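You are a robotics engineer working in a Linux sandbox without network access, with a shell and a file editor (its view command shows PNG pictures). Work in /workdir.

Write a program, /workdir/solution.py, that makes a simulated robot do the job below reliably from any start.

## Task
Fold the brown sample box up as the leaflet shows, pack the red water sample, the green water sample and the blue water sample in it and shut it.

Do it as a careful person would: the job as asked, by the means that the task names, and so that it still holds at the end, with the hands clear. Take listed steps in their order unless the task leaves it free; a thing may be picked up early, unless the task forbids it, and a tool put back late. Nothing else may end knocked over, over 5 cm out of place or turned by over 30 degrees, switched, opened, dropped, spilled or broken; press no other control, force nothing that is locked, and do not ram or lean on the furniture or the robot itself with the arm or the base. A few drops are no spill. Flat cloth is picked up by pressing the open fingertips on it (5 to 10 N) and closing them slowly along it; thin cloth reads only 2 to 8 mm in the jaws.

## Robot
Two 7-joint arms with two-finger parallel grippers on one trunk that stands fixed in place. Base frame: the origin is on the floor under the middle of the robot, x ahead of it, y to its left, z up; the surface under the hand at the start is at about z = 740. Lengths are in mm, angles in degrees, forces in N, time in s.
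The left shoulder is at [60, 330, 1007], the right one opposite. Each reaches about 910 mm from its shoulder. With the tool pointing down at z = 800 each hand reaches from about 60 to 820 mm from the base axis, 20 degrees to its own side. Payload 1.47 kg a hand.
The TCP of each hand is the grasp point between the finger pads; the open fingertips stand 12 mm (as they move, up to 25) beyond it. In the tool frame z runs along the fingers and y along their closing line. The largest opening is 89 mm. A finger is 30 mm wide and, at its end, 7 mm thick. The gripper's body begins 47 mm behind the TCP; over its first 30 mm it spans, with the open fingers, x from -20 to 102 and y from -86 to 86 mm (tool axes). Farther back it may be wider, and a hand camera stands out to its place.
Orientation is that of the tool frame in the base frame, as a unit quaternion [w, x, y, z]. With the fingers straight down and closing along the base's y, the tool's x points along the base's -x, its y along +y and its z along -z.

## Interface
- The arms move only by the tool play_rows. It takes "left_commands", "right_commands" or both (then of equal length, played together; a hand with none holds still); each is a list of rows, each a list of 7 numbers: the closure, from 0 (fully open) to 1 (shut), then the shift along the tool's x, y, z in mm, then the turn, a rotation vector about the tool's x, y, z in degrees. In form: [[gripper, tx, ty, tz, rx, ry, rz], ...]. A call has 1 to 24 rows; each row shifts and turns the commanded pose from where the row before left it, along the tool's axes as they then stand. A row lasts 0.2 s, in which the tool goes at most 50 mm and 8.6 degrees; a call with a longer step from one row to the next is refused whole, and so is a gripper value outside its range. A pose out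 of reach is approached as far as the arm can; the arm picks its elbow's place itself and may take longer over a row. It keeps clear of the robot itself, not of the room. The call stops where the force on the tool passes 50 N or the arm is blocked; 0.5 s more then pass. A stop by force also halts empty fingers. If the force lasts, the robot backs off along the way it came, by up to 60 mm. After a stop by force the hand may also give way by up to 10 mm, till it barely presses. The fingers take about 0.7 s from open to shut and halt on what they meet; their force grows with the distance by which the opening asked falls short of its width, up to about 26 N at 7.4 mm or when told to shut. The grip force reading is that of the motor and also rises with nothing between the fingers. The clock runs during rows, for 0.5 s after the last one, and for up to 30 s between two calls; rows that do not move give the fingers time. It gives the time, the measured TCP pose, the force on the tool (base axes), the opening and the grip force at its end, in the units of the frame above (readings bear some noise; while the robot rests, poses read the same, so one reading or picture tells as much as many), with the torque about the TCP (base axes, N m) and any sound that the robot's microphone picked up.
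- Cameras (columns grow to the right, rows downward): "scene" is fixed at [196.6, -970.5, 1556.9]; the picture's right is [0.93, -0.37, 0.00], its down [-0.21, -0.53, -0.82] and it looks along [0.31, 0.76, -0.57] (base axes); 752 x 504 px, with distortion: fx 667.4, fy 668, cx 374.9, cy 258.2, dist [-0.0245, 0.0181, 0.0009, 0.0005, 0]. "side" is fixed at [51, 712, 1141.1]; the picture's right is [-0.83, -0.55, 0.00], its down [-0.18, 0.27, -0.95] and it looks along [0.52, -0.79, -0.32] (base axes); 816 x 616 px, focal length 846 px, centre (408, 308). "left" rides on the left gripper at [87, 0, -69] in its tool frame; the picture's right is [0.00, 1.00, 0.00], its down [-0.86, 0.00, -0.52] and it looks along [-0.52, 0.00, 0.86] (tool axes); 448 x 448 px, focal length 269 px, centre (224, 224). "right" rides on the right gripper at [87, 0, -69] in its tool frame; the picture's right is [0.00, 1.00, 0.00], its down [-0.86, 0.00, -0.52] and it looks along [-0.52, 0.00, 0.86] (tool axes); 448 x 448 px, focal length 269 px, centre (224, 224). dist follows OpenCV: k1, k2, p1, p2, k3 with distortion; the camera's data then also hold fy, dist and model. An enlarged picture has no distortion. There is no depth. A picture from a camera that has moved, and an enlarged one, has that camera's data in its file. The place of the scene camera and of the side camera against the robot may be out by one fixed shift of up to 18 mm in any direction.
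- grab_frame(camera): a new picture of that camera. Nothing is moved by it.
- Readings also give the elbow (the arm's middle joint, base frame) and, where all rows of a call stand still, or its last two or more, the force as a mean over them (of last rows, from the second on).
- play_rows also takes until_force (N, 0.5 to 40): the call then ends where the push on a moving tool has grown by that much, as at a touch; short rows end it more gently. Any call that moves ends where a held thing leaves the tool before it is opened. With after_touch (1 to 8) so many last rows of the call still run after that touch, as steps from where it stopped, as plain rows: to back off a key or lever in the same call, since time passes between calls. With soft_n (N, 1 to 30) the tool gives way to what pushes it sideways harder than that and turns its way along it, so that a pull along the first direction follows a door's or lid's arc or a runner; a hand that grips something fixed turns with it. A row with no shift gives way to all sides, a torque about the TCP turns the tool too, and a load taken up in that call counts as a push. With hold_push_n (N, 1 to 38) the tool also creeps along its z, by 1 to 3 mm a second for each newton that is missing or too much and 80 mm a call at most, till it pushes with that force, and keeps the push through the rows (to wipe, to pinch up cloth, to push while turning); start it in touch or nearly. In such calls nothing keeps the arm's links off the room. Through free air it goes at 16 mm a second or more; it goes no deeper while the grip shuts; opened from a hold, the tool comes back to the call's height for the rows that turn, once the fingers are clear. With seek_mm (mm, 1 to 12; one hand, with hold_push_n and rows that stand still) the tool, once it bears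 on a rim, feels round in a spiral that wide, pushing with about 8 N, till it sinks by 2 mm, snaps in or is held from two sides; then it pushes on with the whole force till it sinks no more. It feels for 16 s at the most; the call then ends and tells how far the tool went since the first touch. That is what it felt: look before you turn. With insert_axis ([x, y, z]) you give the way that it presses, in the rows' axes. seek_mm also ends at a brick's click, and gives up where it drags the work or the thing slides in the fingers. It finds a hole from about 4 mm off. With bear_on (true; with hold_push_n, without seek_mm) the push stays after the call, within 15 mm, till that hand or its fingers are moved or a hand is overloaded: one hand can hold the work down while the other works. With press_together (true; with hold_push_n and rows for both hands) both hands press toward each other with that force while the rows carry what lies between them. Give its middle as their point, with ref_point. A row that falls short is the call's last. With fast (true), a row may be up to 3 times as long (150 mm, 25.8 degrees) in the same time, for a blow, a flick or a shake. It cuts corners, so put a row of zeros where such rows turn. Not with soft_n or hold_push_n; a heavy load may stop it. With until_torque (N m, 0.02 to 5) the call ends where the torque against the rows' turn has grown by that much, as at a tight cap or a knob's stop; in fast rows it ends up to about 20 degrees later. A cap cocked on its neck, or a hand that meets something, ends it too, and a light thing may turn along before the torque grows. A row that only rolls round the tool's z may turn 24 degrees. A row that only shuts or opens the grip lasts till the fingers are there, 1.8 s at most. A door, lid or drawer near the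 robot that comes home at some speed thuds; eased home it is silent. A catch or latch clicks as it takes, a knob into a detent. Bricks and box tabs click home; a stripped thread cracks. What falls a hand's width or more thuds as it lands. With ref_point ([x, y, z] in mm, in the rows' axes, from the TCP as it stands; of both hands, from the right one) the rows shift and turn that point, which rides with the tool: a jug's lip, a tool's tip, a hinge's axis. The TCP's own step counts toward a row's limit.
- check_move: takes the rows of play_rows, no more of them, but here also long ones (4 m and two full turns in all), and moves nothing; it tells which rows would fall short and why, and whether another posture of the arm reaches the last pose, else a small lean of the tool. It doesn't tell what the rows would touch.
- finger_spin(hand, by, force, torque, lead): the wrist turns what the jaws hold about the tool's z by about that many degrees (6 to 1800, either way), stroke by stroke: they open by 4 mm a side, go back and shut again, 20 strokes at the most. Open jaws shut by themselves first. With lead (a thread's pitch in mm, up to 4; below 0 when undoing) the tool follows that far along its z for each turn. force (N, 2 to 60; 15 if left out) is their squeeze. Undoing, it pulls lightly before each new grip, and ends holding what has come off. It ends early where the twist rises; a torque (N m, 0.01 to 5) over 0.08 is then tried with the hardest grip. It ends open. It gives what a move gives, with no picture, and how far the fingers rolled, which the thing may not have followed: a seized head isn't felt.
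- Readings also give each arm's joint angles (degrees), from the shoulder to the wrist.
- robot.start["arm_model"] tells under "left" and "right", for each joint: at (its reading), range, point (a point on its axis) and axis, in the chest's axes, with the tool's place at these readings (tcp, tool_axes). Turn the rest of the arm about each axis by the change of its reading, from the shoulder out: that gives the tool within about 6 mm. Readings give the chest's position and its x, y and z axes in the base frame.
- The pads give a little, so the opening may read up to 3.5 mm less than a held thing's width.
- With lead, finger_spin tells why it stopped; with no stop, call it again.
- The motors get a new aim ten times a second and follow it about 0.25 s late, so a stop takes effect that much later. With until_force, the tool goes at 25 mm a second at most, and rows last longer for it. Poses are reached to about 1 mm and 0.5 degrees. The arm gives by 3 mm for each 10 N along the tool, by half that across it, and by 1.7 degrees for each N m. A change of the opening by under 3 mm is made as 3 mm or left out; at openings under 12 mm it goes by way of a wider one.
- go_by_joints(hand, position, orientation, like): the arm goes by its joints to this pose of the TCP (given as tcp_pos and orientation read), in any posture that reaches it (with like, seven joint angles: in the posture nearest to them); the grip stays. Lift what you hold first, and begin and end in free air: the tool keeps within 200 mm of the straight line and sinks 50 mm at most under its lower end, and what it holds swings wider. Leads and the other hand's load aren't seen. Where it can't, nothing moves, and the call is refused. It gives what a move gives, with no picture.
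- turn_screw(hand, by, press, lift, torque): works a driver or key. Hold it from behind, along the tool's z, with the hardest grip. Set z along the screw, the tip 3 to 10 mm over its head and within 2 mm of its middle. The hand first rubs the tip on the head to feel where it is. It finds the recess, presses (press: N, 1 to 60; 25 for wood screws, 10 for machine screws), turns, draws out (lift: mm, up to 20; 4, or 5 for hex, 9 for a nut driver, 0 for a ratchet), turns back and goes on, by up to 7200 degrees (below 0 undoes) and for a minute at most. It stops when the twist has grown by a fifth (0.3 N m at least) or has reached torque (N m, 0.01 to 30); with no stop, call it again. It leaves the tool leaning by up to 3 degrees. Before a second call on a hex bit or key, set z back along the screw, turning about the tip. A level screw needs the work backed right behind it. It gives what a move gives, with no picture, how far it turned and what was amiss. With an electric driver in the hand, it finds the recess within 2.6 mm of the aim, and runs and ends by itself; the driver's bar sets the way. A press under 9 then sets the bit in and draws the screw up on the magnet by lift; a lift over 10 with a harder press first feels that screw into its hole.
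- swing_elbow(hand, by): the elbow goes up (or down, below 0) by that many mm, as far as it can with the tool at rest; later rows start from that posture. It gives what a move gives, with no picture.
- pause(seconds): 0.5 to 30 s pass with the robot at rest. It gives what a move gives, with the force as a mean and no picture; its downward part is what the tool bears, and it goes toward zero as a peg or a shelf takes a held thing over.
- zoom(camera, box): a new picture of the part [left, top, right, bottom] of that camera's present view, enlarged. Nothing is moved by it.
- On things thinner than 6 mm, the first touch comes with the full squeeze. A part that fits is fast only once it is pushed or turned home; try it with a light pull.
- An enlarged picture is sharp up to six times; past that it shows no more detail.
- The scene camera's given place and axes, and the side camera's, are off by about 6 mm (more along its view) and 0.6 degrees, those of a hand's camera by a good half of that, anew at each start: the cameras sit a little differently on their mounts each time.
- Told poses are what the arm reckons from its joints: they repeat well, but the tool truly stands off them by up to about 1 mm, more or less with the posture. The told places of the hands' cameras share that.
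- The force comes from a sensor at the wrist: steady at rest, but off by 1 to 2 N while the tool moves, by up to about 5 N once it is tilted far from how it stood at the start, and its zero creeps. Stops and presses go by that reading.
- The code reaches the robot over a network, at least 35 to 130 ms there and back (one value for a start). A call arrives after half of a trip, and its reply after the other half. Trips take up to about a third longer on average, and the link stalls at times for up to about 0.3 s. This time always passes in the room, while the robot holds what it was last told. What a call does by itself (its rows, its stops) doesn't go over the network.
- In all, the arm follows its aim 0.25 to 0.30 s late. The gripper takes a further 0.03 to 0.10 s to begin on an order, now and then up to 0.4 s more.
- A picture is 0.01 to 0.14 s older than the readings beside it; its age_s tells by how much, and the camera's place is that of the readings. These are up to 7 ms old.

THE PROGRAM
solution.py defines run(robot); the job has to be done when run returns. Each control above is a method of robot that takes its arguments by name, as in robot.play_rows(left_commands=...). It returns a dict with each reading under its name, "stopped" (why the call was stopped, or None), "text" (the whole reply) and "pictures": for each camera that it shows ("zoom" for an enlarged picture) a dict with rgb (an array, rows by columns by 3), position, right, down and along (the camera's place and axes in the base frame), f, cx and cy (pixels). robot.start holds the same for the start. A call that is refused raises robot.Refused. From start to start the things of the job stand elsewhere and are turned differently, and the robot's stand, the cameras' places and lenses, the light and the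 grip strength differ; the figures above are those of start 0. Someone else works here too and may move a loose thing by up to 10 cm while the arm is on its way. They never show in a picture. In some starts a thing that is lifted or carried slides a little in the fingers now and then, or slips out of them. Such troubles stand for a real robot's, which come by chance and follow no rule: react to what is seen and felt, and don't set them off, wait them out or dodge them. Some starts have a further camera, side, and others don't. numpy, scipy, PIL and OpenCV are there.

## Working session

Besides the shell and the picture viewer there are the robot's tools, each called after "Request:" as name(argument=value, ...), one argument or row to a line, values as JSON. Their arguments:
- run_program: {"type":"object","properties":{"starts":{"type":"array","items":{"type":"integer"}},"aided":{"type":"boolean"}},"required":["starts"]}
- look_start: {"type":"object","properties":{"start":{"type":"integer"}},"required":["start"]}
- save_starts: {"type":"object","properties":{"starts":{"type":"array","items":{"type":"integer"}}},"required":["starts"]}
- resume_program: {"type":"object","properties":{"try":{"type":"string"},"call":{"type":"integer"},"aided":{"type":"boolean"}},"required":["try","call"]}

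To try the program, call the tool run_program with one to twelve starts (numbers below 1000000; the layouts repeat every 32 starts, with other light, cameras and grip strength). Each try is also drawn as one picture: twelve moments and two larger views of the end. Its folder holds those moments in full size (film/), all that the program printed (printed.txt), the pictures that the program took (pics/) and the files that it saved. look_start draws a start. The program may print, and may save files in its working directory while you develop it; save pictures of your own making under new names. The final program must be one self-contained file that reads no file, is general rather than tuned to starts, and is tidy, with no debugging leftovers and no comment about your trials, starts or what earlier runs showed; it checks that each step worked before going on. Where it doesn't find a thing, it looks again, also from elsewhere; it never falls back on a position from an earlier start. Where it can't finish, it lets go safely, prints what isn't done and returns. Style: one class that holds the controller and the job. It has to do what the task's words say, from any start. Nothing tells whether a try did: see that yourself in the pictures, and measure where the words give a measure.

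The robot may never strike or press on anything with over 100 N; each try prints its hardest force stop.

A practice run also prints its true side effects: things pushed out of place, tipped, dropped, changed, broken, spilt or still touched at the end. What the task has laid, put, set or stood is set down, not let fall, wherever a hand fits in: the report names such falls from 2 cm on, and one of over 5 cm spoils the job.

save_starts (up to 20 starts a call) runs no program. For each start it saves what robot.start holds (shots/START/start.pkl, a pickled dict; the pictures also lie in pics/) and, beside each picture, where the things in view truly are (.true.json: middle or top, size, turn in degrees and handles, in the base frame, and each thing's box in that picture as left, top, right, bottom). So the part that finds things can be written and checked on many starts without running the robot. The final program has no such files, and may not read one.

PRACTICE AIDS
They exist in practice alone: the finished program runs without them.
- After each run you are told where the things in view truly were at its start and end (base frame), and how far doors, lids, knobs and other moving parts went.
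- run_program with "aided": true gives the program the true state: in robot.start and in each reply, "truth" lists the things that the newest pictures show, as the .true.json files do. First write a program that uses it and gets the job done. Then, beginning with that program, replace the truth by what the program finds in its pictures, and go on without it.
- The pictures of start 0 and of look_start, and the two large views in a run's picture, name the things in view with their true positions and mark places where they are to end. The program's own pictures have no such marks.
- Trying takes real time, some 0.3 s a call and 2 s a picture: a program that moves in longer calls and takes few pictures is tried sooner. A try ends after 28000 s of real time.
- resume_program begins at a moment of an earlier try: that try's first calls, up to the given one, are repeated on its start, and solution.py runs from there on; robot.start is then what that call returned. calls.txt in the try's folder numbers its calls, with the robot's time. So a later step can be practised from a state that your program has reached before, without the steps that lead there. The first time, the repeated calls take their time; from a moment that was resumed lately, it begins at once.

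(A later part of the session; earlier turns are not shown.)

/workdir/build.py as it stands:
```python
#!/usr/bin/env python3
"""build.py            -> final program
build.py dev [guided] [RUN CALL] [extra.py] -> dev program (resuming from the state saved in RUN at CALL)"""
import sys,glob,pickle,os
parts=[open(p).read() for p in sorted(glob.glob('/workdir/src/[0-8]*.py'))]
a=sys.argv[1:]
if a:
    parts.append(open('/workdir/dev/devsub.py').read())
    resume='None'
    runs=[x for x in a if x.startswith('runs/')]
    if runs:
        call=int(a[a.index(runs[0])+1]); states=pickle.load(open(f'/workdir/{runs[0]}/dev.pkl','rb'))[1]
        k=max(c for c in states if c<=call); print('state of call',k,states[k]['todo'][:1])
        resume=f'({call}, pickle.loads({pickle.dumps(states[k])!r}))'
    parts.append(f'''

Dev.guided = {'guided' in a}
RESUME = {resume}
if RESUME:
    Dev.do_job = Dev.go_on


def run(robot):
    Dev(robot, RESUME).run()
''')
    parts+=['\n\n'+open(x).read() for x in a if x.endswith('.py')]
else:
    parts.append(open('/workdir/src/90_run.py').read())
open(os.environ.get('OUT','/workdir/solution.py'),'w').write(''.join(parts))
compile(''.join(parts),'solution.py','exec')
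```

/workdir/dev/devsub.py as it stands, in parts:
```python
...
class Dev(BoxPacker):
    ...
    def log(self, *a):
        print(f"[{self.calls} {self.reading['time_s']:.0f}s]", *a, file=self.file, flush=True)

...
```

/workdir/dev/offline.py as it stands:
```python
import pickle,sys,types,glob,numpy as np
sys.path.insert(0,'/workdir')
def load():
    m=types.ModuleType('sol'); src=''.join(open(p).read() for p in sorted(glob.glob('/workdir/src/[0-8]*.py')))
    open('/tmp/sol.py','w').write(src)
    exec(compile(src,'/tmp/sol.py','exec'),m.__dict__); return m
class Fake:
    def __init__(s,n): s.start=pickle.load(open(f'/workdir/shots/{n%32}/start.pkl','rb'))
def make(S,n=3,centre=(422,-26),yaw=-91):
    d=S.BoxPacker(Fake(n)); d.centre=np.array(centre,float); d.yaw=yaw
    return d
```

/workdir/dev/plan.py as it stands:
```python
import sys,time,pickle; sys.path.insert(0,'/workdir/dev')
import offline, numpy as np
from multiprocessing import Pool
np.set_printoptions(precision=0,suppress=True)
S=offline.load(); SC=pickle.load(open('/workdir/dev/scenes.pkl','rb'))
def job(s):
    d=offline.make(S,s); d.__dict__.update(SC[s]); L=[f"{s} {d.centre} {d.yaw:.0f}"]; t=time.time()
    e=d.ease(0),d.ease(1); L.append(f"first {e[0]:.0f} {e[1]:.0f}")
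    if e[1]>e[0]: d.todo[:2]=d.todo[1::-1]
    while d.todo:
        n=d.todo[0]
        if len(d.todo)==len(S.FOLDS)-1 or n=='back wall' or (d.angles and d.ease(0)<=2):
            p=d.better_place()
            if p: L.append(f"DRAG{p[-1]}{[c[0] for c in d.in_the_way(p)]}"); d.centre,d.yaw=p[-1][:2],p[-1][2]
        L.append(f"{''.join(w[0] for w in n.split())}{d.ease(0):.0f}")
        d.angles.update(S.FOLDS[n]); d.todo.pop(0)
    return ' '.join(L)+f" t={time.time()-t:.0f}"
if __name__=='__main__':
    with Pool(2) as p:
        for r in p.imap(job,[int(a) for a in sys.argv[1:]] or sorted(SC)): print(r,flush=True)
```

Request:
run_program(
  starts=[0,4,7,12,20,23,24,31],
  aided=true,
)

```text
start 0: the program ran to its end; ended at 434 s after 266 calls; force stops 0; side effects: none; picture: runs/050_start0/film.png
truly, at the start (base frame, mm): brown sample box middle [572.0, -10.0, 741.0], turned 75.0 degrees; red water sample middle [366.0, -174.0, 754.0], turned -80.0 degrees; brown sample box inside top [570.0, -9.0, 743.0], turned 75.0 degrees; green water sample middle [629.0, -211.0, 754.0], turned 148.0 degrees; blue water sample middle [462.0, 234.0, 754.0], turned 169.0 degrees; brown sample box right lid wing middle [428.0, 126.0, 741.0], turned to 0.0 degrees (shut 90.0, open 0.0); brown sample box right back ear middle [514.0, 113.0, 741.0], turned to 0.0 degrees (shut 90.0, open 0.0); brown sample box lid middle [407.0, 35.0, 741.0], turned to -0.0 degrees (shut 90.0, open 0.0); brown sample box lid flap middle [331.0, 56.0, 741.0], turned to 0.0 degrees (shut 90.0, open 0.0); brown sample box back wall middle [487.0, 13.0, 741.0], turned to -0.0 degrees (shut 90.0, open 0.0); brown sample box left back ear middle [461.0, -86.0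, 741.0], turned to 0.0 degrees (shut 90.0, open 0.0); brown sample box right side middle [599.0, 90.0, 741.0], turned to 0.0 degrees (shut 90.0, open 0.0); brown sample box left lid wing middle [380.0, -54.0, 741.0], turned to 0.0 degrees (shut 90.0, open 0.0); brown sample box left side middle [545.0, -109.0, 741.0], turned to 0.0 degrees (shut 90.0, open 0.0); brown sample box left front ear middle [632.0, -133.0, 741.0], turned to -0.0 degrees (shut 90.0, open 0.0); brown sample box right front ear middle [686.0, 66.0, 741.0], turned to -0.0 degrees (shut 90.0, open 0.0)
truly, at the end (base frame, mm): brown sample box middle [508.0, -35.0, 742.0], turned 60.0 degrees; red water sample middle [366.0, -174.0, 754.0], turned -80.0 degrees; brown sample box inside top [507.0, -34.0, 743.0], turned 60.0 degrees; green water sample middle [629.0, -211.0, 754.0], turned 148.0 degrees; blue water sample middle [462.0, 234.0, 754.0], turned 169.0 degrees; brown sample box right lid wing middle [405.0, 133.0, 742.0], turned to 0.1 degrees (shut 90.0, open 0.0); brown sample box left side middle [465.0, -108.0, 763.0], turned to 80.4 degrees (shut 90.0, open 0.0); brown sample box left back ear middle [422.0, -55.0, 767.0], turned to 86.4 degrees (shut 90.0, open 0.0); brown sample box lid flap middle [292.0, 91.0, 742.0], turned to 0.2 degrees (shut 90.0, open 0.0); brown sample box left front ear middle [534.0, -117.0, 767.0], turned to 89.8 degrees (shut 90.0, open 0.0); brown sample box lid middle [360.0, 52.0, 742.0], turned to -0.1 degrees (shut 90.0, open 0.0); brown sample box right back ear middle [484.0, 50.0, 767.0], turned to 89.2 degrees (shut 90.0, open 0.0); brown sample box left lid wing middle [311.0, -27.0, 742.0], turned to 0.1 degrees (shut 90.0, open 0.0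); brown sample box inner wall middle [595.0, -85.0, 786.0], turned to 3.5 degrees (shut 90.0, open 0.0); brown sample box back wall middle [432.0, 10.0, 742.0], turned to 0.0 degrees (shut 90.0, open 0.0); brown sample box right side middle [551.0, 39.0, 763.0], turned to 80.4 degrees (shut 90.0, open 0.0)
truly, parts that move: brown sample box right lid wing turns from 90 (shut) to 0 (open) degrees: 0 at the start, 0 to 0.1 on the way, 0.1 at the end; brown sample box right back ear turns from 90 (shut) to 0 (open) degrees: 0 at the start, -5.3 to 167.4 on the way, 89.2 at the end; brown sample box lid turns from 90 (shut) to 0 (open) degrees: -0 at the start, -0.3 to -0 on the way, -0.1 at the end; brown sample box lid flap turns from 90 (shut) to 0 (open) degrees: 0 at the start, 0 to 0.2 on the way, 0.2 at the end; brown sample box back wall turns from 90 (shut) to 0 (open) degrees: -0 at the start, -0.1 to 1.3 on the way, 0 at the end; brown sample box left back ear turns from 90 (shut) to 0 (open) degrees: 0 at the start, -5.7 to 168.4 on the way, 86.4 at the end; brown sample box right side turns from 90 (shut) to 0 (open) degrees: 0 at the start, 0 to 136.9 on the way, 80.4 at the end; brown sample box left lid wing turns from 90 (shut) to 0 (open) degrees: 0 at the start, 0 to 0.1 on the way, 0.1 at the end
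While trying to fold the front wall: the edge of the card cannot be lifted.
While trying to fold the front wall: the edge of the card cannot be lifted.
While trying to fold the front wall: the edge of the card cannot be lifted.
Not done: could not fold the front wall.

start 4: the program ran to its end; ended at 587 s after 399 calls; force stops 0; side effects: none; picture: runs/050_start4/film.png
truly, at the start (base frame, mm): brown sample box middle [615.0, 80.0, 741.0], turned -142.0 degrees; red water sample middle [669.0, -204.0, 754.0], turned -5.0 degrees; brown sample box inside top [616.0, 78.0, 743.0], turned -142.0 degrees; green water sample middle [430.0, 25.0, 754.0], turned -92.0 degrees; blue water sample middle [716.0, 217.0, 754.0], turned 115.0 degrees; brown sample box inner wall middle [529.0, 187.0, 741.0], turned to 0.0 degrees (shut 90.0, open 0.0); brown sample box wall top middle [544.0, 168.0, 741.0], turned to -0.0 degrees (shut 90.0, open 0.0); brown sample box right front ear middle [478.0, 86.0, 741.0], turned to -0.0 degrees (shut 90.0, open 0.0); brown sample box front wall middle [560.0, 149.0, 741.0], turned to -0.0 degrees (shut 90.0, open 0.0); brown sample box right side middle [534.0, 15.0, 741.0], turned to 0.0 degrees (shut 90.0, open 0.0); brown sample box right back ear middle [589.0, -53.0, 741.0], turned to 0.0 degrees (shut 90.0, open 0.0); brown sample box left front ear middle [639.0, 215.0, 741.0], turned to -0.0 degrees (shut 90.0, open 0.0); brown sample box right lid wing middle [650.0, -114.0, 741.0], turned to 0.0 degrees (shut 90.0, open 0.0); brown sample box left side middle [696.0, 144.0, 741.0], turned to 0.0 degrees (shut 90.0, open 0.0)
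truly, at the end (base frame, mm): brown sample box middle [599.0, 81.0, 741.0], turned 178.0 degrees; red water sample middle [686.0, -210.0, 754.0], turned -16.0 degrees; brown sample box inside top [599.0, 79.0, 743.0], turned 178.0 degrees; green water sample middle [694.0, 320.0, 754.0], turned 179.0 degrees; blue water sample middle [727.0, 399.0, 754.0], turned -177.0 degrees; brown sample box right front ear middle [540.0, 147.0, 769.0], turned to 88.7 degrees (shut 90.0, open 0.0); brown sample box inner wall middle [602.0, 185.0, 794.0], turned to 38.1 degrees (shut 90.0, open 0.0); brown sample box right side middle [512.0, 84.0, 763.0], turned to 76.0 degrees (shut 90.0, open 0.0); brown sample box right lid wing middle [501.0, -90.0, 742.0], turned to 0.4 degrees (shut 90.0, open 0.0); brown sample box wall top middle [602.0, 184.0, 770.0], turned to 19.0 degrees (shut 90.0, open 0.0); brown sample box front wall middle [601.0, 165.0, 754.0], turned to 36.3 degrees (shut 90.0, open 0.0); brown sample box lid flap middle [591.0, -169.0, 742.0], turned to 0.3 degrees (shut 90.0, open 0.0); brown sample box right back ear middle [534.0, 20.0, 768.0], turned to 90.7 degrees (shut 90.0, open 0.0); brown sample box lid middle [594.0, -90.0, 742.0], turned to -0.1 degrees (shut 90.0, open 0.0); brown sample box left front ear middle [659.0, 144.0, 767.0], turned to 87.1 degrees (shut 90.0, open 0.0); brown sample box back wall middle [596.0, -7.0, 742.0], turned to 0.1 degrees (shut 90.0, open 0.0)
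truly, parts that move: brown sample box inner wall turns from 90 (shut) to 0 (open) degrees: 0 at the start, 0 to 71.8 on the way, 38.1 at the end; brown sample box wall top turns from 90 (shut) to 0 (open) degrees: -0 at the start, -0 to 44.3 on the way, 19 at the end; brown sample box right front ear turns from 90 (shut) to 0 (open) degrees: -0 at the start, -2.3 to 172 on the way, 88.7 at the end; brown sample box front wall turns from 90 (shut) to 0 (open) degrees: -0 at the start, -0.1 to 92.1 on the way, 36.3 at the end; brown sample box right side turns from 90 (shut) to 0 (open) degrees: 0 at the start, 0 to 135.5 on the way, 76 at the end; brown sample box right back ear turns from 90 (shut) to 0 (open) degrees: 0 at the start, -2.3 to 172 on the way, 90.7 at the end; brown sample box left front ear turns from 90 (shut) to 0 (open) degrees: -0 at the start, -3.2 to 169.6 on the way, 87.1 at the end; brown sample box right lid wing turns from 90 (shut) to 0 (open) degrees: 0 at the start, 0 to 0.4 on the way, 0.4 at the end
While trying to fold the left front ear: the blue sample cannot be seen from close by.
While trying to fold the front wall: the edge of the card cannot be lifted.
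While trying to fold the front wall: the edge of the card cannot be lifted.
While trying to fold the front wall: the edge of the card cannot be lifted.
Not done: could not fold the front wall.

start 7: the program ran to its end; ended at 425 s after 260 calls; force stops 0; side effects: none; picture: runs/050_start7/film.png
truly, at the start (base frame, mm): brown sample box middle [523.0, -67.0, 741.0], turned -142.0 degrees; red water sample middle [402.0, -214.0, 754.0], turned -57.0 degrees; brown sample box inside top [524.0, -69.0, 743.0], turned -142.0 degrees; green water sample middle [558.0, -336.0, 754.0], turned 154.0 degrees; blue water sample middle [753.0, 150.0, 754.0], turned 128.0 degrees; brown sample box inner wall middle [438.0, 41.0, 741.0], turned to 0.0 degrees (shut 90.0, open 0.0); brown sample box wall top middle [453.0, 21.0, 741.0], turned to -0.0 degrees (shut 90.0, open 0.0); brown sample box left front ear middle [548.0, 67.0, 741.0], turned to -0.0 degrees (shut 90.0, open 0.0); brown sample box front wall middle [468.0, 2.0, 741.0], turned to -0.0 degrees (shut 90.0, open 0.0); brown sample box right back ear middle [496.0, -200.0, 741.0], turned to 0.0 degrees (shut 90.0, open 0.0); brown sample box right lid wing middle [558.0, -262.0, 741.0], turned to 0.0 degrees (shut 90.0, open 0.0); brown sample box right front ear middle [386.0, -60.0, 741.0], turned to -0.0 degrees (shut 90.0, open 0.0); brown sample box right side middle [442.0, -131.0, 741.0], turned to 0.0 degrees (shut 90.0, open 0.0); brown sample box left side middle [604.0, -4.0, 741.0], turned to 0.0 degrees (shut 90.0, open 0.0); brown sample box back wall middle [578.0, -137.0, 741.0], turned to -0.0 degrees (shut 90.0, open 0.0); brown sample box lid middle [629.0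, -202.0, 741.0], turned to -0.0 degrees (shut 90.0, open 0.0)
truly, at the end (base frame, mm): brown sample box middle [548.0, -64.0, 741.0], turned -142.0 degrees; red water sample middle [402.0, -214.0, 754.0], turned -57.0 degrees; brown sample box inside top [549.0, -66.0, 743.0], turned -142.0 degrees; green water sample middle [558.0, -336.0, 754.0], turned 154.0 degrees; blue water sample middle [753.0, 150.0, 754.0], turned 128.0 degrees; brown sample box right side middle [480.0, -116.0, 763.0], turned to 81.5 degrees (shut 90.0, open 0.0); brown sample box right back ear middle [539.0, -152.0, 766.0], turned to 88.1 degrees (shut 90.0, open 0.0); brown sample box right front ear middle [463.0, -49.0, 767.0], turned to 89.8 degrees (shut 90.0, open 0.0); brown sample box right lid wing middle [580.0, -259.0, 742.0], turned to 0.2 degrees (shut 90.0, open 0.0); brown sample box inner wall middle [482.0, 21.0, 779.0], turned to 68.3 degrees (shut 90.0, open 0.0); brown sample box wall top middle [480.0, 23.0, 757.0], turned to 17.2 degrees (shut 90.0, open 0.0); brown sample box back wall middle [601.0, -134.0, 742.0], turned to 0.1 degrees (shut 90.0, open 0.0); brown sample box front wall middle [494.0, 5.0, 748.0], turned to 18.0 degrees (shut 90.0, open 0.0); brown sample box left front ear middle [554.0, 23.0, 767.0], turned to 85.3 degrees (shut 90.0, open 0.0); brown sample box lid middle [652.0, -200.0, 742.0], turned to -0.1 degrees (shut 90.0, open 0.0); brown sample box left back ear middle [635.0, -77.0, 767.0], turned to 89.1 degrees (shut 90.0, open 0.0)
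truly, parts that move: brown sample box inner wall turns from 90 (shut) to 0 (open) degrees: 0 at the start, 0 to 141.2 on the way, 68.3 at the end; brown sample box wall top turns from 90 (shut) to 0 (open) degrees: -0 at the start, -0 to 40.7 on the way, 17.2 at the end; brown sample box left front ear turns from 90 (shut) to 0 (open) degrees: -0 at the start, -3.1 to 166.2 on the way, 85.3 at the end; brown sample box front wall turns from 90 (shut) to 0 (open) degrees: -0 at the start, -0.1 to 95.7 on the way, 18 at the end; brown sample box right back ear turns from 90 (shut) to 0 (open) degrees: 0 at the start, -6.3 to 171.9 on the way, 88.1 at the end; brown sample box right lid wing turns from 90 (shut) to 0 (open) degrees: 0 at the start, 0 to 0.3 on the way, 0.2 at the end; brown sample box right front ear turns from 90 (shut) to 0 (open) degrees: -0 at the start, -6.3 to 172 on the way, 89.8 at the end; brown sample box right side turns from 90 (shut) to 0 (open) degrees: 0 at the start, 0 to 137.4 on the way, 81.5 at the end
While trying to slide the box: a hand does not get to its place.
While trying to fold the front wall: the edge of the card cannot be lifted.
While trying to fold the front wall: the edge of the card cannot be lifted.
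Not done: could not fold the front wall.

start 12: the program ran to its end; ended at 459 s after 298 calls; force stops 0; side effects: none; picture: runs/050_start12/film.png
truly, at the start (base frame, mm): brown sample box middle [543.0, 27.0, 741.0], turned -161.0 degrees; red water sample middle [411.0, -145.0, 754.0], turned -16.0 degrees; brown sample box inside top [543.0, 26.0, 743.0], turned -161.0 degrees; green water sample middle [459.0, -259.0, 754.0], turned 128.0 degrees; blue water sample middle [768.0, 43.0, 754.0], turned -104.0 degrees; brown sample box inner wall middle [497.0, 157.0, 741.0], turned to 0.0 degrees (shut 90.0, open 0.0); brown sample box wall top middle [505.0, 134.0, 741.0], turned to -0.0 degrees (shut 90.0, open 0.0); brown sample box right front ear middle [416.0, 79.0, 741.0], turned to -0.0 degrees (shut 90.0, open 0.0); brown sample box front wall middle [514.0, 111.0, 741.0], turned to -0.0 degrees (shut 90.0, open 0.0); brown sample box right lid wing middle [512.0, -167.0, 741.0], turned to 0.0 degrees (shut 90.0, open 0.0); brown sample box lid flap middle [625.0, -208.0, 741.0], turned to 0.0 degrees (shut 90.0, open 0.0); brown sample box right side middle [445.0, -7.0, 741.0], turned to 0.0 degrees (shut 90.0, open 0.0); brown sample box lid middle [599.0, -134.0, 741.0], turned to -0.0 degrees (shut 90.0, open 0.0); brown sample box left front ear middle [610.0, 147.0, 741.0], turned to -0.0 degrees (shut 90.0, open 0.0); brown sample box right back ear middle [474.0, -89.0, 741.0], turned to 0.0 degrees (shut 90.0, open 0.0); brown sample box left side middle [640.0, 61.0, 741.0], turned to 0.0 degrees (shut 90.0, open 0.0)
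truly, at the end (base frame, mm): brown sample box middle [581.0, 68.0, 741.0], turned 151.0 degrees; red water sample middle [570.0, -312.0, 754.0], turned 0.0 degrees; brown sample box inside top [580.0, 66.0, 743.0], turned 151.0 degrees; green water sample middle [459.0, -259.0, 754.0], turned 128.0 degrees; blue water sample middle [768.0, 43.0, 754.0], turned -104.0 degrees; brown sample box lid flap middle [460.0, -150.0, 741.0], turned to 0.0 degrees (shut 90.0, open 0.0); brown sample box right side middle [506.0, 109.0, 763.0], turned to 79.3 degrees (shut 90.0, open 0.0); brown sample box right front ear middle [560.0, 152.0, 768.0], turned to 89.1 degrees (shut 90.0, open 0.0); brown sample box lid middle [498.0, -82.0, 742.0], turned to -0.1 degrees (shut 90.0, open 0.0); brown sample box right lid wing middle [415.0, -39.0, 742.0], turned to 0.1 degrees (shut 90.0, open 0.0); brown sample box right back ear middle [496.0, 41.0, 767.0], turned to 86.6 degrees (shut 90.0, open 0.0); brown sample box left lid wing middle [578.0, -129.0, 742.0], turned to 0.1 degrees (shut 90.0, open 0.0); brown sample box inner wall middle [631.0, 158.0, 786.0], turned to 0.5 degrees (shut 90.0, open 0.0); brown sample box wall top middle [632.0, 160.0, 762.0], turned to 74.4 degrees (shut 90.0, open 0.0); brown sample box front wall middle [623.0, 144.0, 750.0], turned to 23.0 degrees (shut 90.0, open 0.0); brown sample box back wall middle [538.0, -9.0, 742.0], turned to 0.1 degrees (shut 90.0, open 0.0)
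truly, parts that move: brown sample box inner wall turns from 90 (shut) to 0 (open) degrees: 0 at the start, -0.6 to 14.9 on the way, 0.5 at the end; brown sample box wall top turns from 90 (shut) to 0 (open) degrees: -0 at the start, -0 to 144.2 on the way, 74.4 at the end; brown sample box right front ear turns from 90 (shut) to 0 (open) degrees: -0 at the start, -4 to 172 on the way, 89.1 at the end; brown sample box front wall turns from 90 (shut) to 0 (open) degrees: -0 at the start, -0.1 to 95.9 on the way, 23 at the end; brown sample box right lid wing turns from 90 (shut) to 0 (open) degrees: 0 at the start, 0 to 0.1 on the way, 0.1 at the end; brown sample box lid flap turns from 90 (shut) to 0 (open) degrees: 0 at the start, 0 to 0 on the way, 0 at the end; brown sample box right side turns from 90 (shut) to 0 (open) degrees: 0 at the start, 0 to 136.3 on the way, 79.3 at the end; brown sample box lid turns from 90 (shut) to 0 (open) degrees: -0 at the start, -0.4 to 0.1 on the way, -0.1 at the end
While trying to fold the front wall: the edge of the card cannot be lifted.
While trying to fold the front wall: the edge of the card cannot be lifted.
While trying to fold the front wall: the edge of the card cannot be lifted.
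Not done: could not fold the front wall.

start 20: the program ran to its end; ended at 129 s after 88 calls; force stops 0; side effects: none; picture: runs/050_start20/film.png
truly, at the start (base frame, mm): brown sample box middle [551.0, -201.0, 741.0], turned 47.0 degrees; red water sample middle [307.0, -109.0, 755.0], turned 62.0 degrees; brown sample box inside top [549.0, -199.0, 743.0], turned 47.0 degrees; green water sample middle [408.0, -286.0, 754.0], turned -34.0 degrees; blue water sample middle [751.0, -49.0, 754.0], turned 56.0 degrees; brown sample box left front ear middle [546.0, -337.0, 741.0], turned to 0.0 degrees (shut 90.0, open 0.0); brown sample box right lid wing middle [487.0, -14.0, 742.0], turned to 0.0 degrees (shut 90.0, open 0.0); brown sample box left side middle [480.0, -276.0, 741.0], turned to 0.0 degrees (shut 90.0, open 0.0); brown sample box lid flap middle [368.0, -30.0, 741.0], turned to 0.0 degrees (shut 90.0, open 0.0); brown sample box lid middle [426.0, -83.0, 742.0], turned to -0.0 degrees (shut 90.0, open 0.0); brown sample box right back ear middle [557.0, -66.0, 741.0], turned to 0.0 degrees (shut 90.0, open 0.0); brown sample box wall top middle [633.0, -278.0, 741.0], turned to 0.0 degrees (shut 90.0, open 0.0); brown sample box front wall middle [615.0, -261.0, 741.0], turned to 0.0 degrees (shut 90.0, open 0.0); brown sample box inner wall middle [651.0, -295.0, 741.0], turned to 0.0 degrees (shut 90.0, open 0.0); brown sample box back wall middle [486.0, -140.0, 742.0], turned to 0.0 degrees (shut 90.0, open 0.0); brown sample box left back ear middle [416.0, -216.0, 742.0], turned to 0.0 degrees (shut 90.0, open 0.0)
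truly, at the end (base frame, mm): brown sample box middle [528.0, -151.0, 741.0], turned 30.0 degrees; red water sample middle [303.0, -105.0, 754.0], turned 70.0 degrees; brown sample box inside top [528.0, -150.0, 743.0], turned 30.0 degrees; green water sample middle [604.0, 71.0, 754.0], turned 0.0 degrees; blue water sample middle [751.0, -49.0, 754.0], turned 56.0 degrees; brown sample box left side middle [455.0, -194.0, 763.0], turned to 81.4 degrees (shut 90.0, open 0.0); brown sample box left front ear middle [501.0, -272.0, 763.0], turned to -0.9 degrees (shut 90.0, open 0.0); brown sample box left back ear middle [411.0, -119.0, 763.0], turned to -1.0 degrees (shut 90.0, open 0.0); brown sample box lid flap middle [403.0, 64.0, 742.0], turned to 0.0 degrees (shut 90.0, open 0.0); brown sample box left lid wing middle [360.0, -48.0, 742.0], turned to 0.0 degrees (shut 90.0, open 0.0); brown sample box front wall middle [573.0, -228.0, 742.0], turned to 0.1 degrees (shut 90.0, open 0.0); brown sample box back wall middle [484.0, -75.0, 741.0], turned to 0.0 degrees (shut 90.0, open 0.0); brown sample box wall top middle [586.0, -249.0, 742.0], turned to -0.0 degrees (shut 90.0, open 0.0); brown sample box inner wall middle [598.0, -270.0, 742.0], turned to -0.0 degrees (shut 90.0, open 0.0); brown sample box right lid wing middle [521.0, 46.0, 742.0], turned to 0.1 degrees (shut 90.0, open 0.0); brown sample box lid middle [442.0, -3.0, 742.0], turned to 0.1 degrees (shut 90.0, open 0.0)
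truly, parts that move: brown sample box left front ear turns from 90 (shut) to 0 (open) degrees: 0 at the start, -4.8 to 0 on the way, -0.9 at the end; brown sample box right lid wing turns from 90 (shut) to 0 (open) degrees: 0 at the start, 0 to 0.1 on the way, 0.1 at the end; brown sample box left side turns from 90 (shut) to 0 (open) degrees: 0 at the start, 0 to 136.7 on the way, 81.4 at the end; brown sample box lid flap turns from 90 (shut) to 0 (open) degrees: 0 at the start, 0 to 0 on the way, 0 at the end; brown sample box lid turns from 90 (shut) to 0 (open) degrees: -0 at the start, -0.2 to 0.1 on the way, 0.1 at the end; brown sample box right back ear turns from 90 (shut) to 0 (open) degrees: 0 at the start, 0 to 0.2 on the way, 0.2 at the end; brown sample box wall top turns from 90 (shut) to 0 (open) degrees: 0 at the start, 0 to 0 on the way, -0 at the end; brown sample box front wall turns from 90 (shut) to 0 (open) degrees: 0 at the start, 0 to 0.1 on the way, 0.1 at the end
While trying to fold the right side: a hand does not get to its place.
While trying to fold the right side: a hand does not get to its place.
While trying to fold the right side: a hand does not get to its place.
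While trying to fold the right side: a hand does not get to its place.
Not done: could not fold the right side.

start 23: the program ran to its end; ended at 187 s after 123 calls; force stops 0; side effects: none; picture: runs/050_start23/film.png
truly, at the start (base frame, mm): brown sample box middle [351.0, -26.0, 741.0], turned -97.0 degrees; red water sample middle [399.0, -200.0, 754.0], turned -112.0 degrees; brown sample box inside top [352.0, -26.0, 743.0], turned -97.0 degrees; green water sample middle [515.0, -211.0, 754.0], turned 136.0 degrees; blue water sample middle [393.0, 228.0, 754.0], turned 174.0 degrees; brown sample box right back ear middle [425.0, -139.0, 741.0], turned to 0.0 degrees (shut 90.0, open 0.0); brown sample box right side middle [338.0, -128.0, 741.0], turned to 0.0 degrees (shut 90.0, open 0.0); brown sample box right lid wing middle [512.0, -140.0, 741.0], turned to 0.0 degrees (shut 90.0, open 0.0); brown sample box left side middle [363.0, 76.0, 741.0], turned to 0.0 degrees (shut 90.0, open 0.0); brown sample box left back ear middle [450.0, 65.0, 741.0], turned to 0.0 degrees (shut 90.0, open 0.0); brown sample box back wall middle [438.0, -37.0, 741.0], turned to -0.0 degrees (shut 90.0, open 0.0); brown sample box left front ear middle [273.0, 87.0, 741.0], turned to -0.0 degrees (shut 90.0, open 0.0); brown sample box right front ear middle [248.0, -117.0, 741.0], turned to -0.0 degrees (shut 90.0, open 0.0); brown sample box lid middle [521.0, -47.0, 741.0], turned to -0.0 degrees (shut 90.0, open 0.0); brown sample box front wall middle [263.0, -15.0, 741.0], turned to -0.0 degrees (shut 90.0, open 0.0); brown sample box left lid wing middle [535.0, 45.0, 741.0], turned to 0.0 degrees (shut 90.0, open 0.0)
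truly, at the end (base frame, mm): brown sample box middle [354.0, -26.0, 742.0], turned -97.0 degrees; red water sample middle [399.0, -200.0, 754.0], turned -112.0 degrees; brown sample box inside top [356.0, -26.0, 743.0], turned -97.0 degrees; green water sample middle [508.0, 200.0, 754.0], turned 180.0 degrees; blue water sample middle [393.0, 228.0, 754.0], turned 174.0 degrees; brown sample box right back ear middle [430.0, -121.0, 763.0], turned to -0.5 degrees (shut 90.0, open 0.0); brown sample box right side middle [344.0, -109.0, 763.0], turned to 82.5 degrees (shut 90.0, open 0.0); brown sample box left side middle [365.0, 60.0, 763.0], turned to 76.8 degrees (shut 90.0, open 0.0); brown sample box right front ear middle [254.0, -98.0, 763.0], turned to -0.4 degrees (shut 90.0, open 0.0); brown sample box left front ear middle [275.0, 72.0, 762.0], turned to -0.8 degrees (shut 90.0, open 0.0); brown sample box right lid wing middle [515.0, -140.0, 742.0], turned to 0.1 degrees (shut 90.0, open 0.0); brown sample box left back ear middle [426.0, 28.0, 768.0], turned to 85.8 degrees (shut 90.0, open 0.0); brown sample box back wall middle [442.0, -37.0, 742.0], turned to -0.4 degrees (shut 90.0, open 0.0); brown sample box lid middle [524.0, -47.0, 741.0], turned to 0.3 degrees (shut 90.0, open 0.0); brown sample box front wall middle [267.0, -15.0, 742.0], turned to 0.1 degrees (shut 90.0, open 0.0); brown sample box left lid wing middle [538.0, 45.0, 742.0], turned to 0.1 degrees (shut 90.0, open 0.0)
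truly, parts that move: brown sample box right back ear turns from 90 (shut) to 0 (open) degrees: 0 at the start, -8.8 to 0.1 on the way, -0.5 at the end; brown sample box right side turns from 90 (shut) to 0 (open) degrees: 0 at the start, 0 to 138.6 on the way, 82.5 at the end; brown sample box right lid wing turns from 90 (shut) to 0 (open) degrees: 0 at the start, 0 to 0.1 on the way, 0.1 at the end; brown sample box left side turns from 90 (shut) to 0 (open) degrees: 0 at the start, -0.1 to 137.9 on the way, 76.8 at the end; brown sample box left back ear turns from 90 (shut) to 0 (open) degrees: 0 at the start, -7.2 to 167.3 on the way, 85.8 at the end; brown sample box back wall turns from 90 (shut) to 0 (open) degrees: -0 at the start, -0.4 to 0.2 on the way, -0.4 at the end; brown sample box left front ear turns from 90 (shut) to 0 (open) degrees: -0 at the start, -7.3 to -0 on the way, -0.8 at the end; brown sample box right front ear turns from 90 (shut) to 0 (open) degrees: -0 at the start, -8.8 to -0 on the way, -0.4 at the end
While trying to slide the box: a hand does not get to its place.
While trying to fold the right back ear: a hand does not get to its place.
While trying to fold the right back ear: a hand does not get to its place.
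While trying to fold the right back ear: a hand does not get to its place.
While trying to fold the right back ear: a hand does not get to its place.
Not done: could not fold the right back ear.

start 24: the program ran to its end; ended at 467 s after 291 calls; force stops 0; side effects: none; picture: runs/050_start24/film.png
truly, at the start (base frame, mm): brown sample box middle [513.0, -16.0, 741.0], turned -146.0 degrees; red water sample middle [335.0, -54.0, 754.0], turned -150.0 degrees; brown sample box inside top [514.0, -18.0, 743.0], turned -146.0 degrees; green water sample middle [458.0, -191.0, 754.0], turned -45.0 degrees; blue water sample middle [795.0, 46.0, 754.0], turned -43.0 degrees; brown sample box right lid wing middle [534.0, -212.0, 741.0], turned to 0.0 degrees (shut 90.0, open 0.0); brown sample box right back ear middle [477.0, -146.0, 741.0], turned to 0.0 degrees (shut 90.0, open 0.0); brown sample box lid middle [609.0, -158.0, 741.0], turned to -0.0 degrees (shut 90.0, open 0.0); brown sample box back wall middle [563.0, -89.0, 741.0], turned to -0.0 degrees (shut 90.0, open 0.0); brown sample box lid flap middle [654.0, -223.0, 741.0], turned to 0.0 degrees (shut 90.0, open 0.0); brown sample box right side middle [428.0, -74.0, 741.0], turned to 0.0 degrees (shut 90.0, open 0.0); brown sample box left lid wing middle [688.0, -108.0, 741.0], turned to 0.0 degrees (shut 90.0, open 0.0); brown sample box left back ear middle [647.0, -31.0, 741.0], turned to 0.0 degrees (shut 90.0, open 0.0); brown sample box inner wall middle [436.0, 98.0, 741.0], turned to 0.0 degrees (shut 90.0, open 0.0); brown sample box wall top middle [449.0, 77.0, 741.0], turned to -0.0 degrees (shut 90.0, open 0.0); brown sample box right front ear middle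 [377.0, 1.0, 741.0], turned to -0.0 degrees (shut 90.0, open 0.0)
truly, at the end (base frame, mm): brown sample box middle [587.0, 67.0, 742.0], turned 150.0 degrees; red water sample middle [700.0, 296.0, 754.0], turned 180.0 degrees; brown sample box inside top [586.0, 66.0, 743.0], turned 150.0 degrees; green water sample middle [601.0, -345.0, 754.0], turned 0.0 degrees; blue water sample middle [795.0, 46.0, 754.0], turned -43.0 degrees; brown sample box lid flap middle [462.0, -149.0, 742.0], turned to 0.0 degrees (shut 90.0, open 0.0); brown sample box right side middle [513.0, 109.0, 763.0], turned to 81.4 degrees (shut 90.0, open 0.0); brown sample box right front ear middle [568.0, 151.0, 767.0], turned to 89.9 degrees (shut 90.0, open 0.0); brown sample box lid middle [501.0, -81.0, 742.0], turned to -0.0 degrees (shut 90.0, open 0.0); brown sample box right lid wing middle [419.0, -37.0, 742.0], turned to 0.2 degrees (shut 90.0, open 0.0); brown sample box right back ear middle [502.0, 42.0, 766.0], turned to 88.6 degrees (shut 90.0, open 0.0); brown sample box left lid wing middle [581.0, -130.0, 742.0], turned to 0.2 degrees (shut 90.0, open 0.0); brown sample box inner wall middle [639.0, 158.0, 794.0], turned to 32.1 degrees (shut 90.0, open 0.0); brown sample box wall top middle [638.0, 156.0, 770.0], turned to 21.1 degrees (shut 90.0, open 0.0); brown sample box front wall middle [628.0, 140.0, 755.0], turned to 37.1 degrees (shut 90.0, open 0.0); brown sample box back wall middle [543.0, -9.0, 742.0], turned to 0.0 degrees (shut 90.0, open 0.0)
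truly, parts that move: brown sample box right lid wing turns from 90 (shut) to 0 (open) degrees: 0 at the start, 0 to 0.2 on the way, 0.2 at the end; brown sample box right back ear turns from 90 (shut) to 0 (open) degrees: 0 at the start, -4.3 to 172 on the way, 88.6 at the end; brown sample box lid turns from 90 (shut) to 0 (open) degrees: -0 at the start, -0.3 to 0.1 on the way, -0 at the end; brown sample box back wall turns from 90 (shut) to 0 (open) degrees: -0 at the start, -0.5 to 0.4 on the way, 0 at the end; brown sample box lid flap turns from 90 (shut) to 0 (open) degrees: 0 at the start, 0 to 0 on the way, 0 at the end; brown sample box right side turns from 90 (shut) to 0 (open) degrees: 0 at the start, 0 to 136.5 on the way, 81.4 at the end; brown sample box left lid wing turns from 90 (shut) to 0 (open) degrees: 0 at the start, 0 to 0.2 on the way, 0.2 at the end; brown sample box left back ear turns from 90 (shut) to 0 (open) degrees: 0 at the start, -4.7 to 168 on the way, 86 at the end
While trying to fold the front wall: the edge of the card cannot be lifted.
While trying to fold the front wall: the edge of the card cannot be lifted.
While trying to fold the front wall: the edge of the card cannot be lifted.
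Not done: could not fold the front wall.

start 31: the program ran to its end; ended at 546 s after 291 calls; force stops 0; side effects: sample green was dropped, not set down; green water sample was let fall 6 cm into its place; picture: runs/050_start31/film.png
truly, at the start (base frame, mm): brown sample box middle [575.0, -32.0, 742.0], turned -96.0 degrees; red water sample middle [492.0, -198.0, 754.0], turned 152.0 degrees; brown sample box inside top [577.0, -32.0, 743.0], turned -96.0 degrees; green water sample middle [751.0, -186.0, 755.0], turned 102.0 degrees; blue water sample middle [534.0, 187.0, 754.0], turned -35.0 degrees; brown sample box left front ear middle [497.0, 80.0, 741.0], turned to 0.0 degrees (shut 90.0, open 0.0); brown sample box left side middle [587.0, 70.0, 742.0], turned to 0.0 degrees (shut 90.0, open 0.0); brown sample box wall top middle [463.0, -19.0, 742.0], turned to 0.0 degrees (shut 90.0, open 0.0); brown sample box front wall middle [487.0, -22.0, 742.0], turned to -0.0 degrees (shut 90.0, open 0.0); brown sample box inner wall middle [438.0, -17.0, 742.0], turned to 0.0 degrees (shut 90.0, open 0.0); brown sample box right front ear middle [474.0, -124.0, 742.0], turned to -0.0 degrees (shut 90.0, open 0.0); brown sample box left back ear middle [674.0, 60.0, 742.0], turned to 0.0 degrees (shut 90.0, open 0.0); brown sample box right side middle [564.0, -135.0, 742.0], turned to -0.0 degrees (shut 90.0, open 0.0); brown sample box back wall middle [663.0, -42.0, 742.0], turned to -0.0 degrees (shut 90.0, open 0.0); brown sample box right back ear middle [651.0, -144.0, 742.0], turned to 0.0 degrees (shut 90.0, open 0.0); brown sample box left lid wing middle [758.0, 41.0, 742.0], turned to 0.0 degrees (shut 90.0,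 open 0.0)
truly, at the end (base frame, mm): brown sample box middle [573.0, -40.0, 741.0], turned 179.0 degrees; red water sample middle [667.0, 202.0, 754.0], turned 180.0 degrees; brown sample box inside top [573.0, -42.0, 743.0], turned 179.0 degrees; green water sample middle [613.0, 170.0, 754.0], turned 166.0 degrees; blue water sample middle [534.0, 187.0, 754.0], turned -35.0 degrees; brown sample box right lid wing middle [478.0, -213.0, 742.0], turned to 0.3 degrees (shut 90.0, open 0.0); brown sample box right back ear middle [512.0, -104.0, 766.0], turned to 86.8 degrees (shut 90.0, open 0.0); brown sample box lid flap middle [570.0, -290.0, 741.0], turned to -0.0 degrees (shut 90.0, open 0.0); brown sample box lid middle [571.0, -211.0, 742.0], turned to -0.2 degrees (shut 90.0, open 0.0); brown sample box right side middle [489.0, -39.0, 763.0], turned to 82.2 degrees (shut 90.0, open 0.0); brown sample box inner wall middle [575.0, 65.0, 794.0], turned to 33.9 degrees (shut 90.0, open 0.0); brown sample box back wall middle [572.0, -128.0, 742.0], turned to 0.1 degrees (shut 90.0, open 0.0); brown sample box right front ear middle [516.0, 24.0, 766.0], turned to 90.7 degrees (shut 90.0, open 0.0); brown sample box wall top middle [574.0, 63.0, 770.0], turned to 17.4 degrees (shut 90.0, open 0.0); brown sample box front wall middle [574.0, 44.0, 755.0], turned to 37.0 degrees (shut 90.0, open 0.0); brown sample box left back ear middle [633.0, -106.0, 767.0], turned to 85.6 degrees (shut 90.0, open 0.0)
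truly, parts that move: brown sample box left front ear turns from 90 (shut) to 0 (open) degrees: 0 at the start, -5.4 to 170.3 on the way, 91.3 at the end; brown sample box left side turns from 90 (shut) to 0 (open) degrees: 0 at the start, 0 to 137 on the way, 79.9 at the end; brown sample box wall top turns from 90 (shut) to 0 (open) degrees: 0 at the start, 0 to 43.1 on the way, 17.4 at the end; brown sample box front wall turns from 90 (shut) to 0 (open) degrees: -0 at the start, -0.1 to 92.1 on the way, 37 at the end; brown sample box inner wall turns from 90 (shut) to 0 (open) degrees: 0 at the start, 0 to 67.1 on the way, 33.9 at the end; brown sample box right front ear turns from 90 (shut) to 0 (open) degrees: -0 at the start, -6.7 to 172 on the way, 90.7 at the end; brown sample box left back ear turns from 90 (shut) to 0 (open) degrees: 0 at the start, -5.4 to 166.8 on the way, 85.6 at the end; brown sample box right side turns from 90 (shut) to 0 (open) degrees: -0 at the start, -0 to 137.6 on the way, 82.2 at the end
While trying to slide the box: the red sample cannot be seen from close by.
While trying to fold the left front ear: the red sample cannot be seen from close by.
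While trying to fold the left front ear: a hand does not get to its place.
While trying to fold the front wall: the edge of the card cannot be lifted.
Not done: a hand does not get to its place.
```

```bash
cd /workdir
for s in 0 4 7 12 24 31; do echo == $s; grep -A400 "fold the front wall" runs/050_start$s/log.txt | grep "##" | grep -v hover | head -4 | sed 's/at .* true//; s/[LR][fb]=[-0-9]* //g' | cut -c1-150; done; grep -h "VISION-OFF" runs/050_start*/log.txt | cut -c1-110 | head -30
```

```text
== 0
[121 207s] ####  fold the front wall
[125 213s] ## pair 30 right 1 left 21
[145 249s] ## check  Ls=82 Rs=82 A=51 B=48 C=6
[149 256s] ## pair 30 right 1 left 21
== 4
[248 370s] ####  fold the front wall
[252 376s] ## pair 30 left 1 right 20
[273 412s] ## check  Ls=80 Rs=76 A=40 B=17 C=34
[277 417s] ## pair 30 left 1 right 20
== 7
[115 220s] ####  fold the front wall
[120 225s] ## pair 28 left 1 right 20
[141 259s] ## check  Ls=81 Rs=82 A=49 B=21 C=30
[145 262s] ## pair 30 left 1 right 20
== 12
[153 246s] ####  fold the front wall
[157 250s] ## pair 30 left 1 right 20
[177 285s] ## check  Ls=81 Rs=81 A=50 B=49 C=2
[182 291s] ## pair 30 left 1 right 20
== 24
[144 258s] ####  fold the front wall
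[148 262s] ## pair 30 left 1 right 20
[169 299s] ## check  Ls=81 Rs=82 A=42 B=19 C=30
[173 303s] ## pair 30 left 1 right 20
== 31
[225 445s] ####  fold the front wall
[229 450s] ## pair 30 left 1 right 20
[250 486s] ## check  Ls=80 Rs=82 A=41 B=16 C=32
[255 492s] ## pair 30 left 1 right 20
```

```bash
cd /workdir && for s in 7 20 23; do echo == $s; grep -B7 -m1 "TROUBLE a hand" runs/050_start$s/log.txt | cut -c1-150; done; echo; grep -B3 -A22 "carry green" runs/050_start31/log.txt | cut -c1-170 | head -40
```

```text
== 7
[34 62s] ## grip ('left', (0, 0), 24.0)
[35 94s]  8 l tip [145.2   6.2 123.8] e [-50.3 -32.6  38.8] F [-0.1  0.3  0.1] w 58.0 58.0 g 0.1
[35 94s]  3 r tip [234.7  48.4 216.8] e [ 0.5  0.1 -1.1] F [-0.   0.1  0. ] w 88.7 88.9 g 0.1
[36 96s]  2 l tip [146.9   6.1 122.6] e [-48.6 -32.7  37.6] F [0.3 0.  0.3] w 58.0 58.0 g 0.0
[36 96s]  1 r tip [234.8  48.4 216.8] e [ 0.6  0.1 -1.1] F [-0.   0.1  0.1] w 88.7 88.9 g 0.0
[37 97s]  2 l tip [146.2   6.8 122.5] e [-49.3 -32.   37.5] F [0.  0.5 0. ] w 58.0 58.0 g 0.1
[37 97s]  1 r tip [234.8  48.4 216.8] e [ 0.6  0.1 -1.1] F [-0.1 -0.2  0.1] w 88.7 88.9 g 0.1
[37 97s] ## TROUBLE a hand does not get to its place
== 20
[59 98s] ####  fold the right side
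[60 101s]  6 r tip [96.7 -0.4 73.2] e [-0.  -0.4 -0.8] F [-0.1  0.3  0.1] w 69.7 70.0 g 0.0
[60 101s] 17 l tip [ 36.9 127.4 199. ] e [ 79.  127.3 126.4] F [-0.1  0.1  0. ] w 0.0 0.0 g 20.6
[61 101s]  1 r tip [96.4 -0.7 73.4] e [-0.3 -0.7 -0.6] F [-0.1  0.1  0.3] w 69.7 70.0 g 0.0
[61 101s] 10 l tip [ 37.4 127.6 199.3] e [ 79.4 127.5 126.7] F [-0.3  0.2  0.1] w 0.0 0.0 g 20.5
[62 102s]  1 r tip [96.4 -0.7 73.3] e [-0.3 -0.7 -0.7] F [-0.3  0.2  0.1] w 69.7 70.0 g 0.0
[62 102s] 10 l tip [ 37.4 127.5 199.3] e [ 79.5 127.4 126.7] F [-0.1 -0.   0.1] w 0.0 0.0 g 20.2
[62 102s] ## TROUBLE a hand does not get to its place
== 23
[37 67s]  1 r tip [162.1 180.2  69.5] e [-0.5 -0.4 -0.5] F [ 0.3 -0.1  0.2] w 51.9 52.0 g 0.1
[38 68s]  4 r tip [161.4 180.9  10.6] e [-1.2  0.2 -0.9] F [0.2 0.  0.1] w 51.9 52.0 g 0.0
[39 70s]  1 r tip [161.8 180.5   8.1] e [-0.7 -0.2 -1. ] F [0.3 0.1 0.1] w 28.5 20.0 g 27.9
[40 71s]  2 r tip [162.3 180.3  61.4] e [-0.3 -0.5 -0.9] F [ 0.2 -0.2 -0.5] w 28.5 20.0 g 27.2
[41 74s] 12 r tip [-139.2  140.3   62. ] e [103.7  16.5  -0.2] F [ 0.2  0.1 -0.2] w 28.1 20.0 g 27.2
[42 75s]  3 r tip [-139.2  140.    62.2] e [103.7  16.2   0. ] F [-0.   0.1 -0.2] w 28.1 20.0 g 26.5
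[43 76s]  3 r tip [-139.2  140.1   62.2] e [103.7  16.3   0. ] F [ 0.1  0.1 -0.2] w 28.1 20.0 g 27.0
[43 76s] ## TROUBLE a hand does not get to its place

[170 342s]  1 l tip [-242.8   53.2   15.2] e [0.  0.  0.2] F [-0.3  0.4 -0.3] w 34.8 35.0 g 0.0
[171 343s]  2 l tip [-242.1   52.9   70.8] e [ 0.7 -0.4  0.5] F [-0.3  1.  -0.1] w 34.8 35.0 g 0.0
[171 343s] ## carried True (array([664., 200.]), 0)
[171 343s] ## carry green (array([ 755.1, -184.3]), -82.88126373291016) -> (array([600., 296.]), 0)
[171 343s] ## grip ('right', (90, 35), 24.0)
[172 344s]  1 l tip [-242.1   53.1   85. ] e [ 0.6 -0.1 -0.3] F [-0.5  0.6 -0.4] w 34.8 35.0 g 0.0
[173 347s]  8 r tip [130.6 184.6  91.3] e [-0.7 -0.7 -0. ] F [-0.7  0.   0.3] w 88.8 88.9 g 0.2
[173 347s]  6 l tip [-256.3 -244.9  206. ] e [ 0.5 -0.3  0.3] F [-0.3  0.6 -0.2] w 34.8 35.0 g 0.0
[175 348s]  1 r tip [135.3 185.1  76.7] e [-1.8  0.1  0.4] F [-0.9 -0.   0.5] w 88.8 88.9 g 0.1
[176 349s]  4 r tip [135.9 185.2  17.1] e [-1.2  0.2 -0.6] F [-0.7  0.1  0.7] w 88.8 88.9 g 0.1
[177 351s]  1 r tip [135.4 187.7  13.2] e [-1.  -0.  -0.5] F [-0.5  0.   0.7] w 75.2 67.0 g 24.6
[178 352s]  2 r tip [135.4 187.3  69.3] e [-0.9 -0.4 -0.9] F [-0.7  0.3 -0.2] w 75.2 67.0 g 24.8
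[179 356s] 17 r tip [-208.3    7.7   70.6] e [115.4  58.    1.4] F [-0.6  0.8  0.2] w 75.2 67.0 g 24.7
[180 356s]  5 r tip [-208.9    7.2   70.5] e [114.8  57.5   1.3] F [-0.7  0.1 -0.2] w 75.2 67.0 g 24.8
[181 357s]  5 r tip [-209.     7.1   70.3] e [114.7  57.5   1.1] F [-0.4  0.3  0.2] w 75.2 67.0 g 24.5
[181 357s] ## TROUBLE a hand does not get to its place
[182 358s]  1 r tip [-206.6    6.7   74.6] e [0.1 0.  0. ] F [-0.4  0.1  0.4] w 88.8 88.9 g 0.2
[183 359s]  1 r tip [-206.8    6.6   76.9] e [-0.1 -0.1  0.5] F [-0.4  0.1  0.3] w 88.8 88.9 g 0.0
[184 362s]  6 l tip [-187.8  -75.6  303.4] e [-0.7 -0.3  0.5] F [-0.4 -0.  -0.4] w 88.8 88.9 g 0.2
[184 362s] 12 r tip [191.3 -33.7 301.9] e [ 0.9 -1.8 -1. ] F [-0.1  0.4  0.2] w 88.8 88.9 g 0.1
[185 363s]  1 l tip [-188.   -75.5  303.4] e [-0.9 -0.2  0.5] F [-0.4  0.3 -0.3] w 88.8 88.9 g 0.1
[185 363s]  1 r tip [190.1 -32.4 302.7] e [-0.3 -0.4 -0.2] F [-0.4  0.1  0.5] w 88.8 88.9 g 0.0
[187 363s] agreement 0.86
[187 363s] ## check at [583.2 -32.9] -96.6 Lf=0 err [1.  0.1] 0.2  true Ls=76 Rs=77 Lb=86 Rb=87
[187 363s] ## drag [583.2 -32.9 -96.6] -> [ 560.  -30. -180.] []
[188 391s]  6 l tip [84.9  1.  71. ] e [0.  1.  0.8] F [-0.2  0.6 -0.8] w 42.4 41.9 g 0.1
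```

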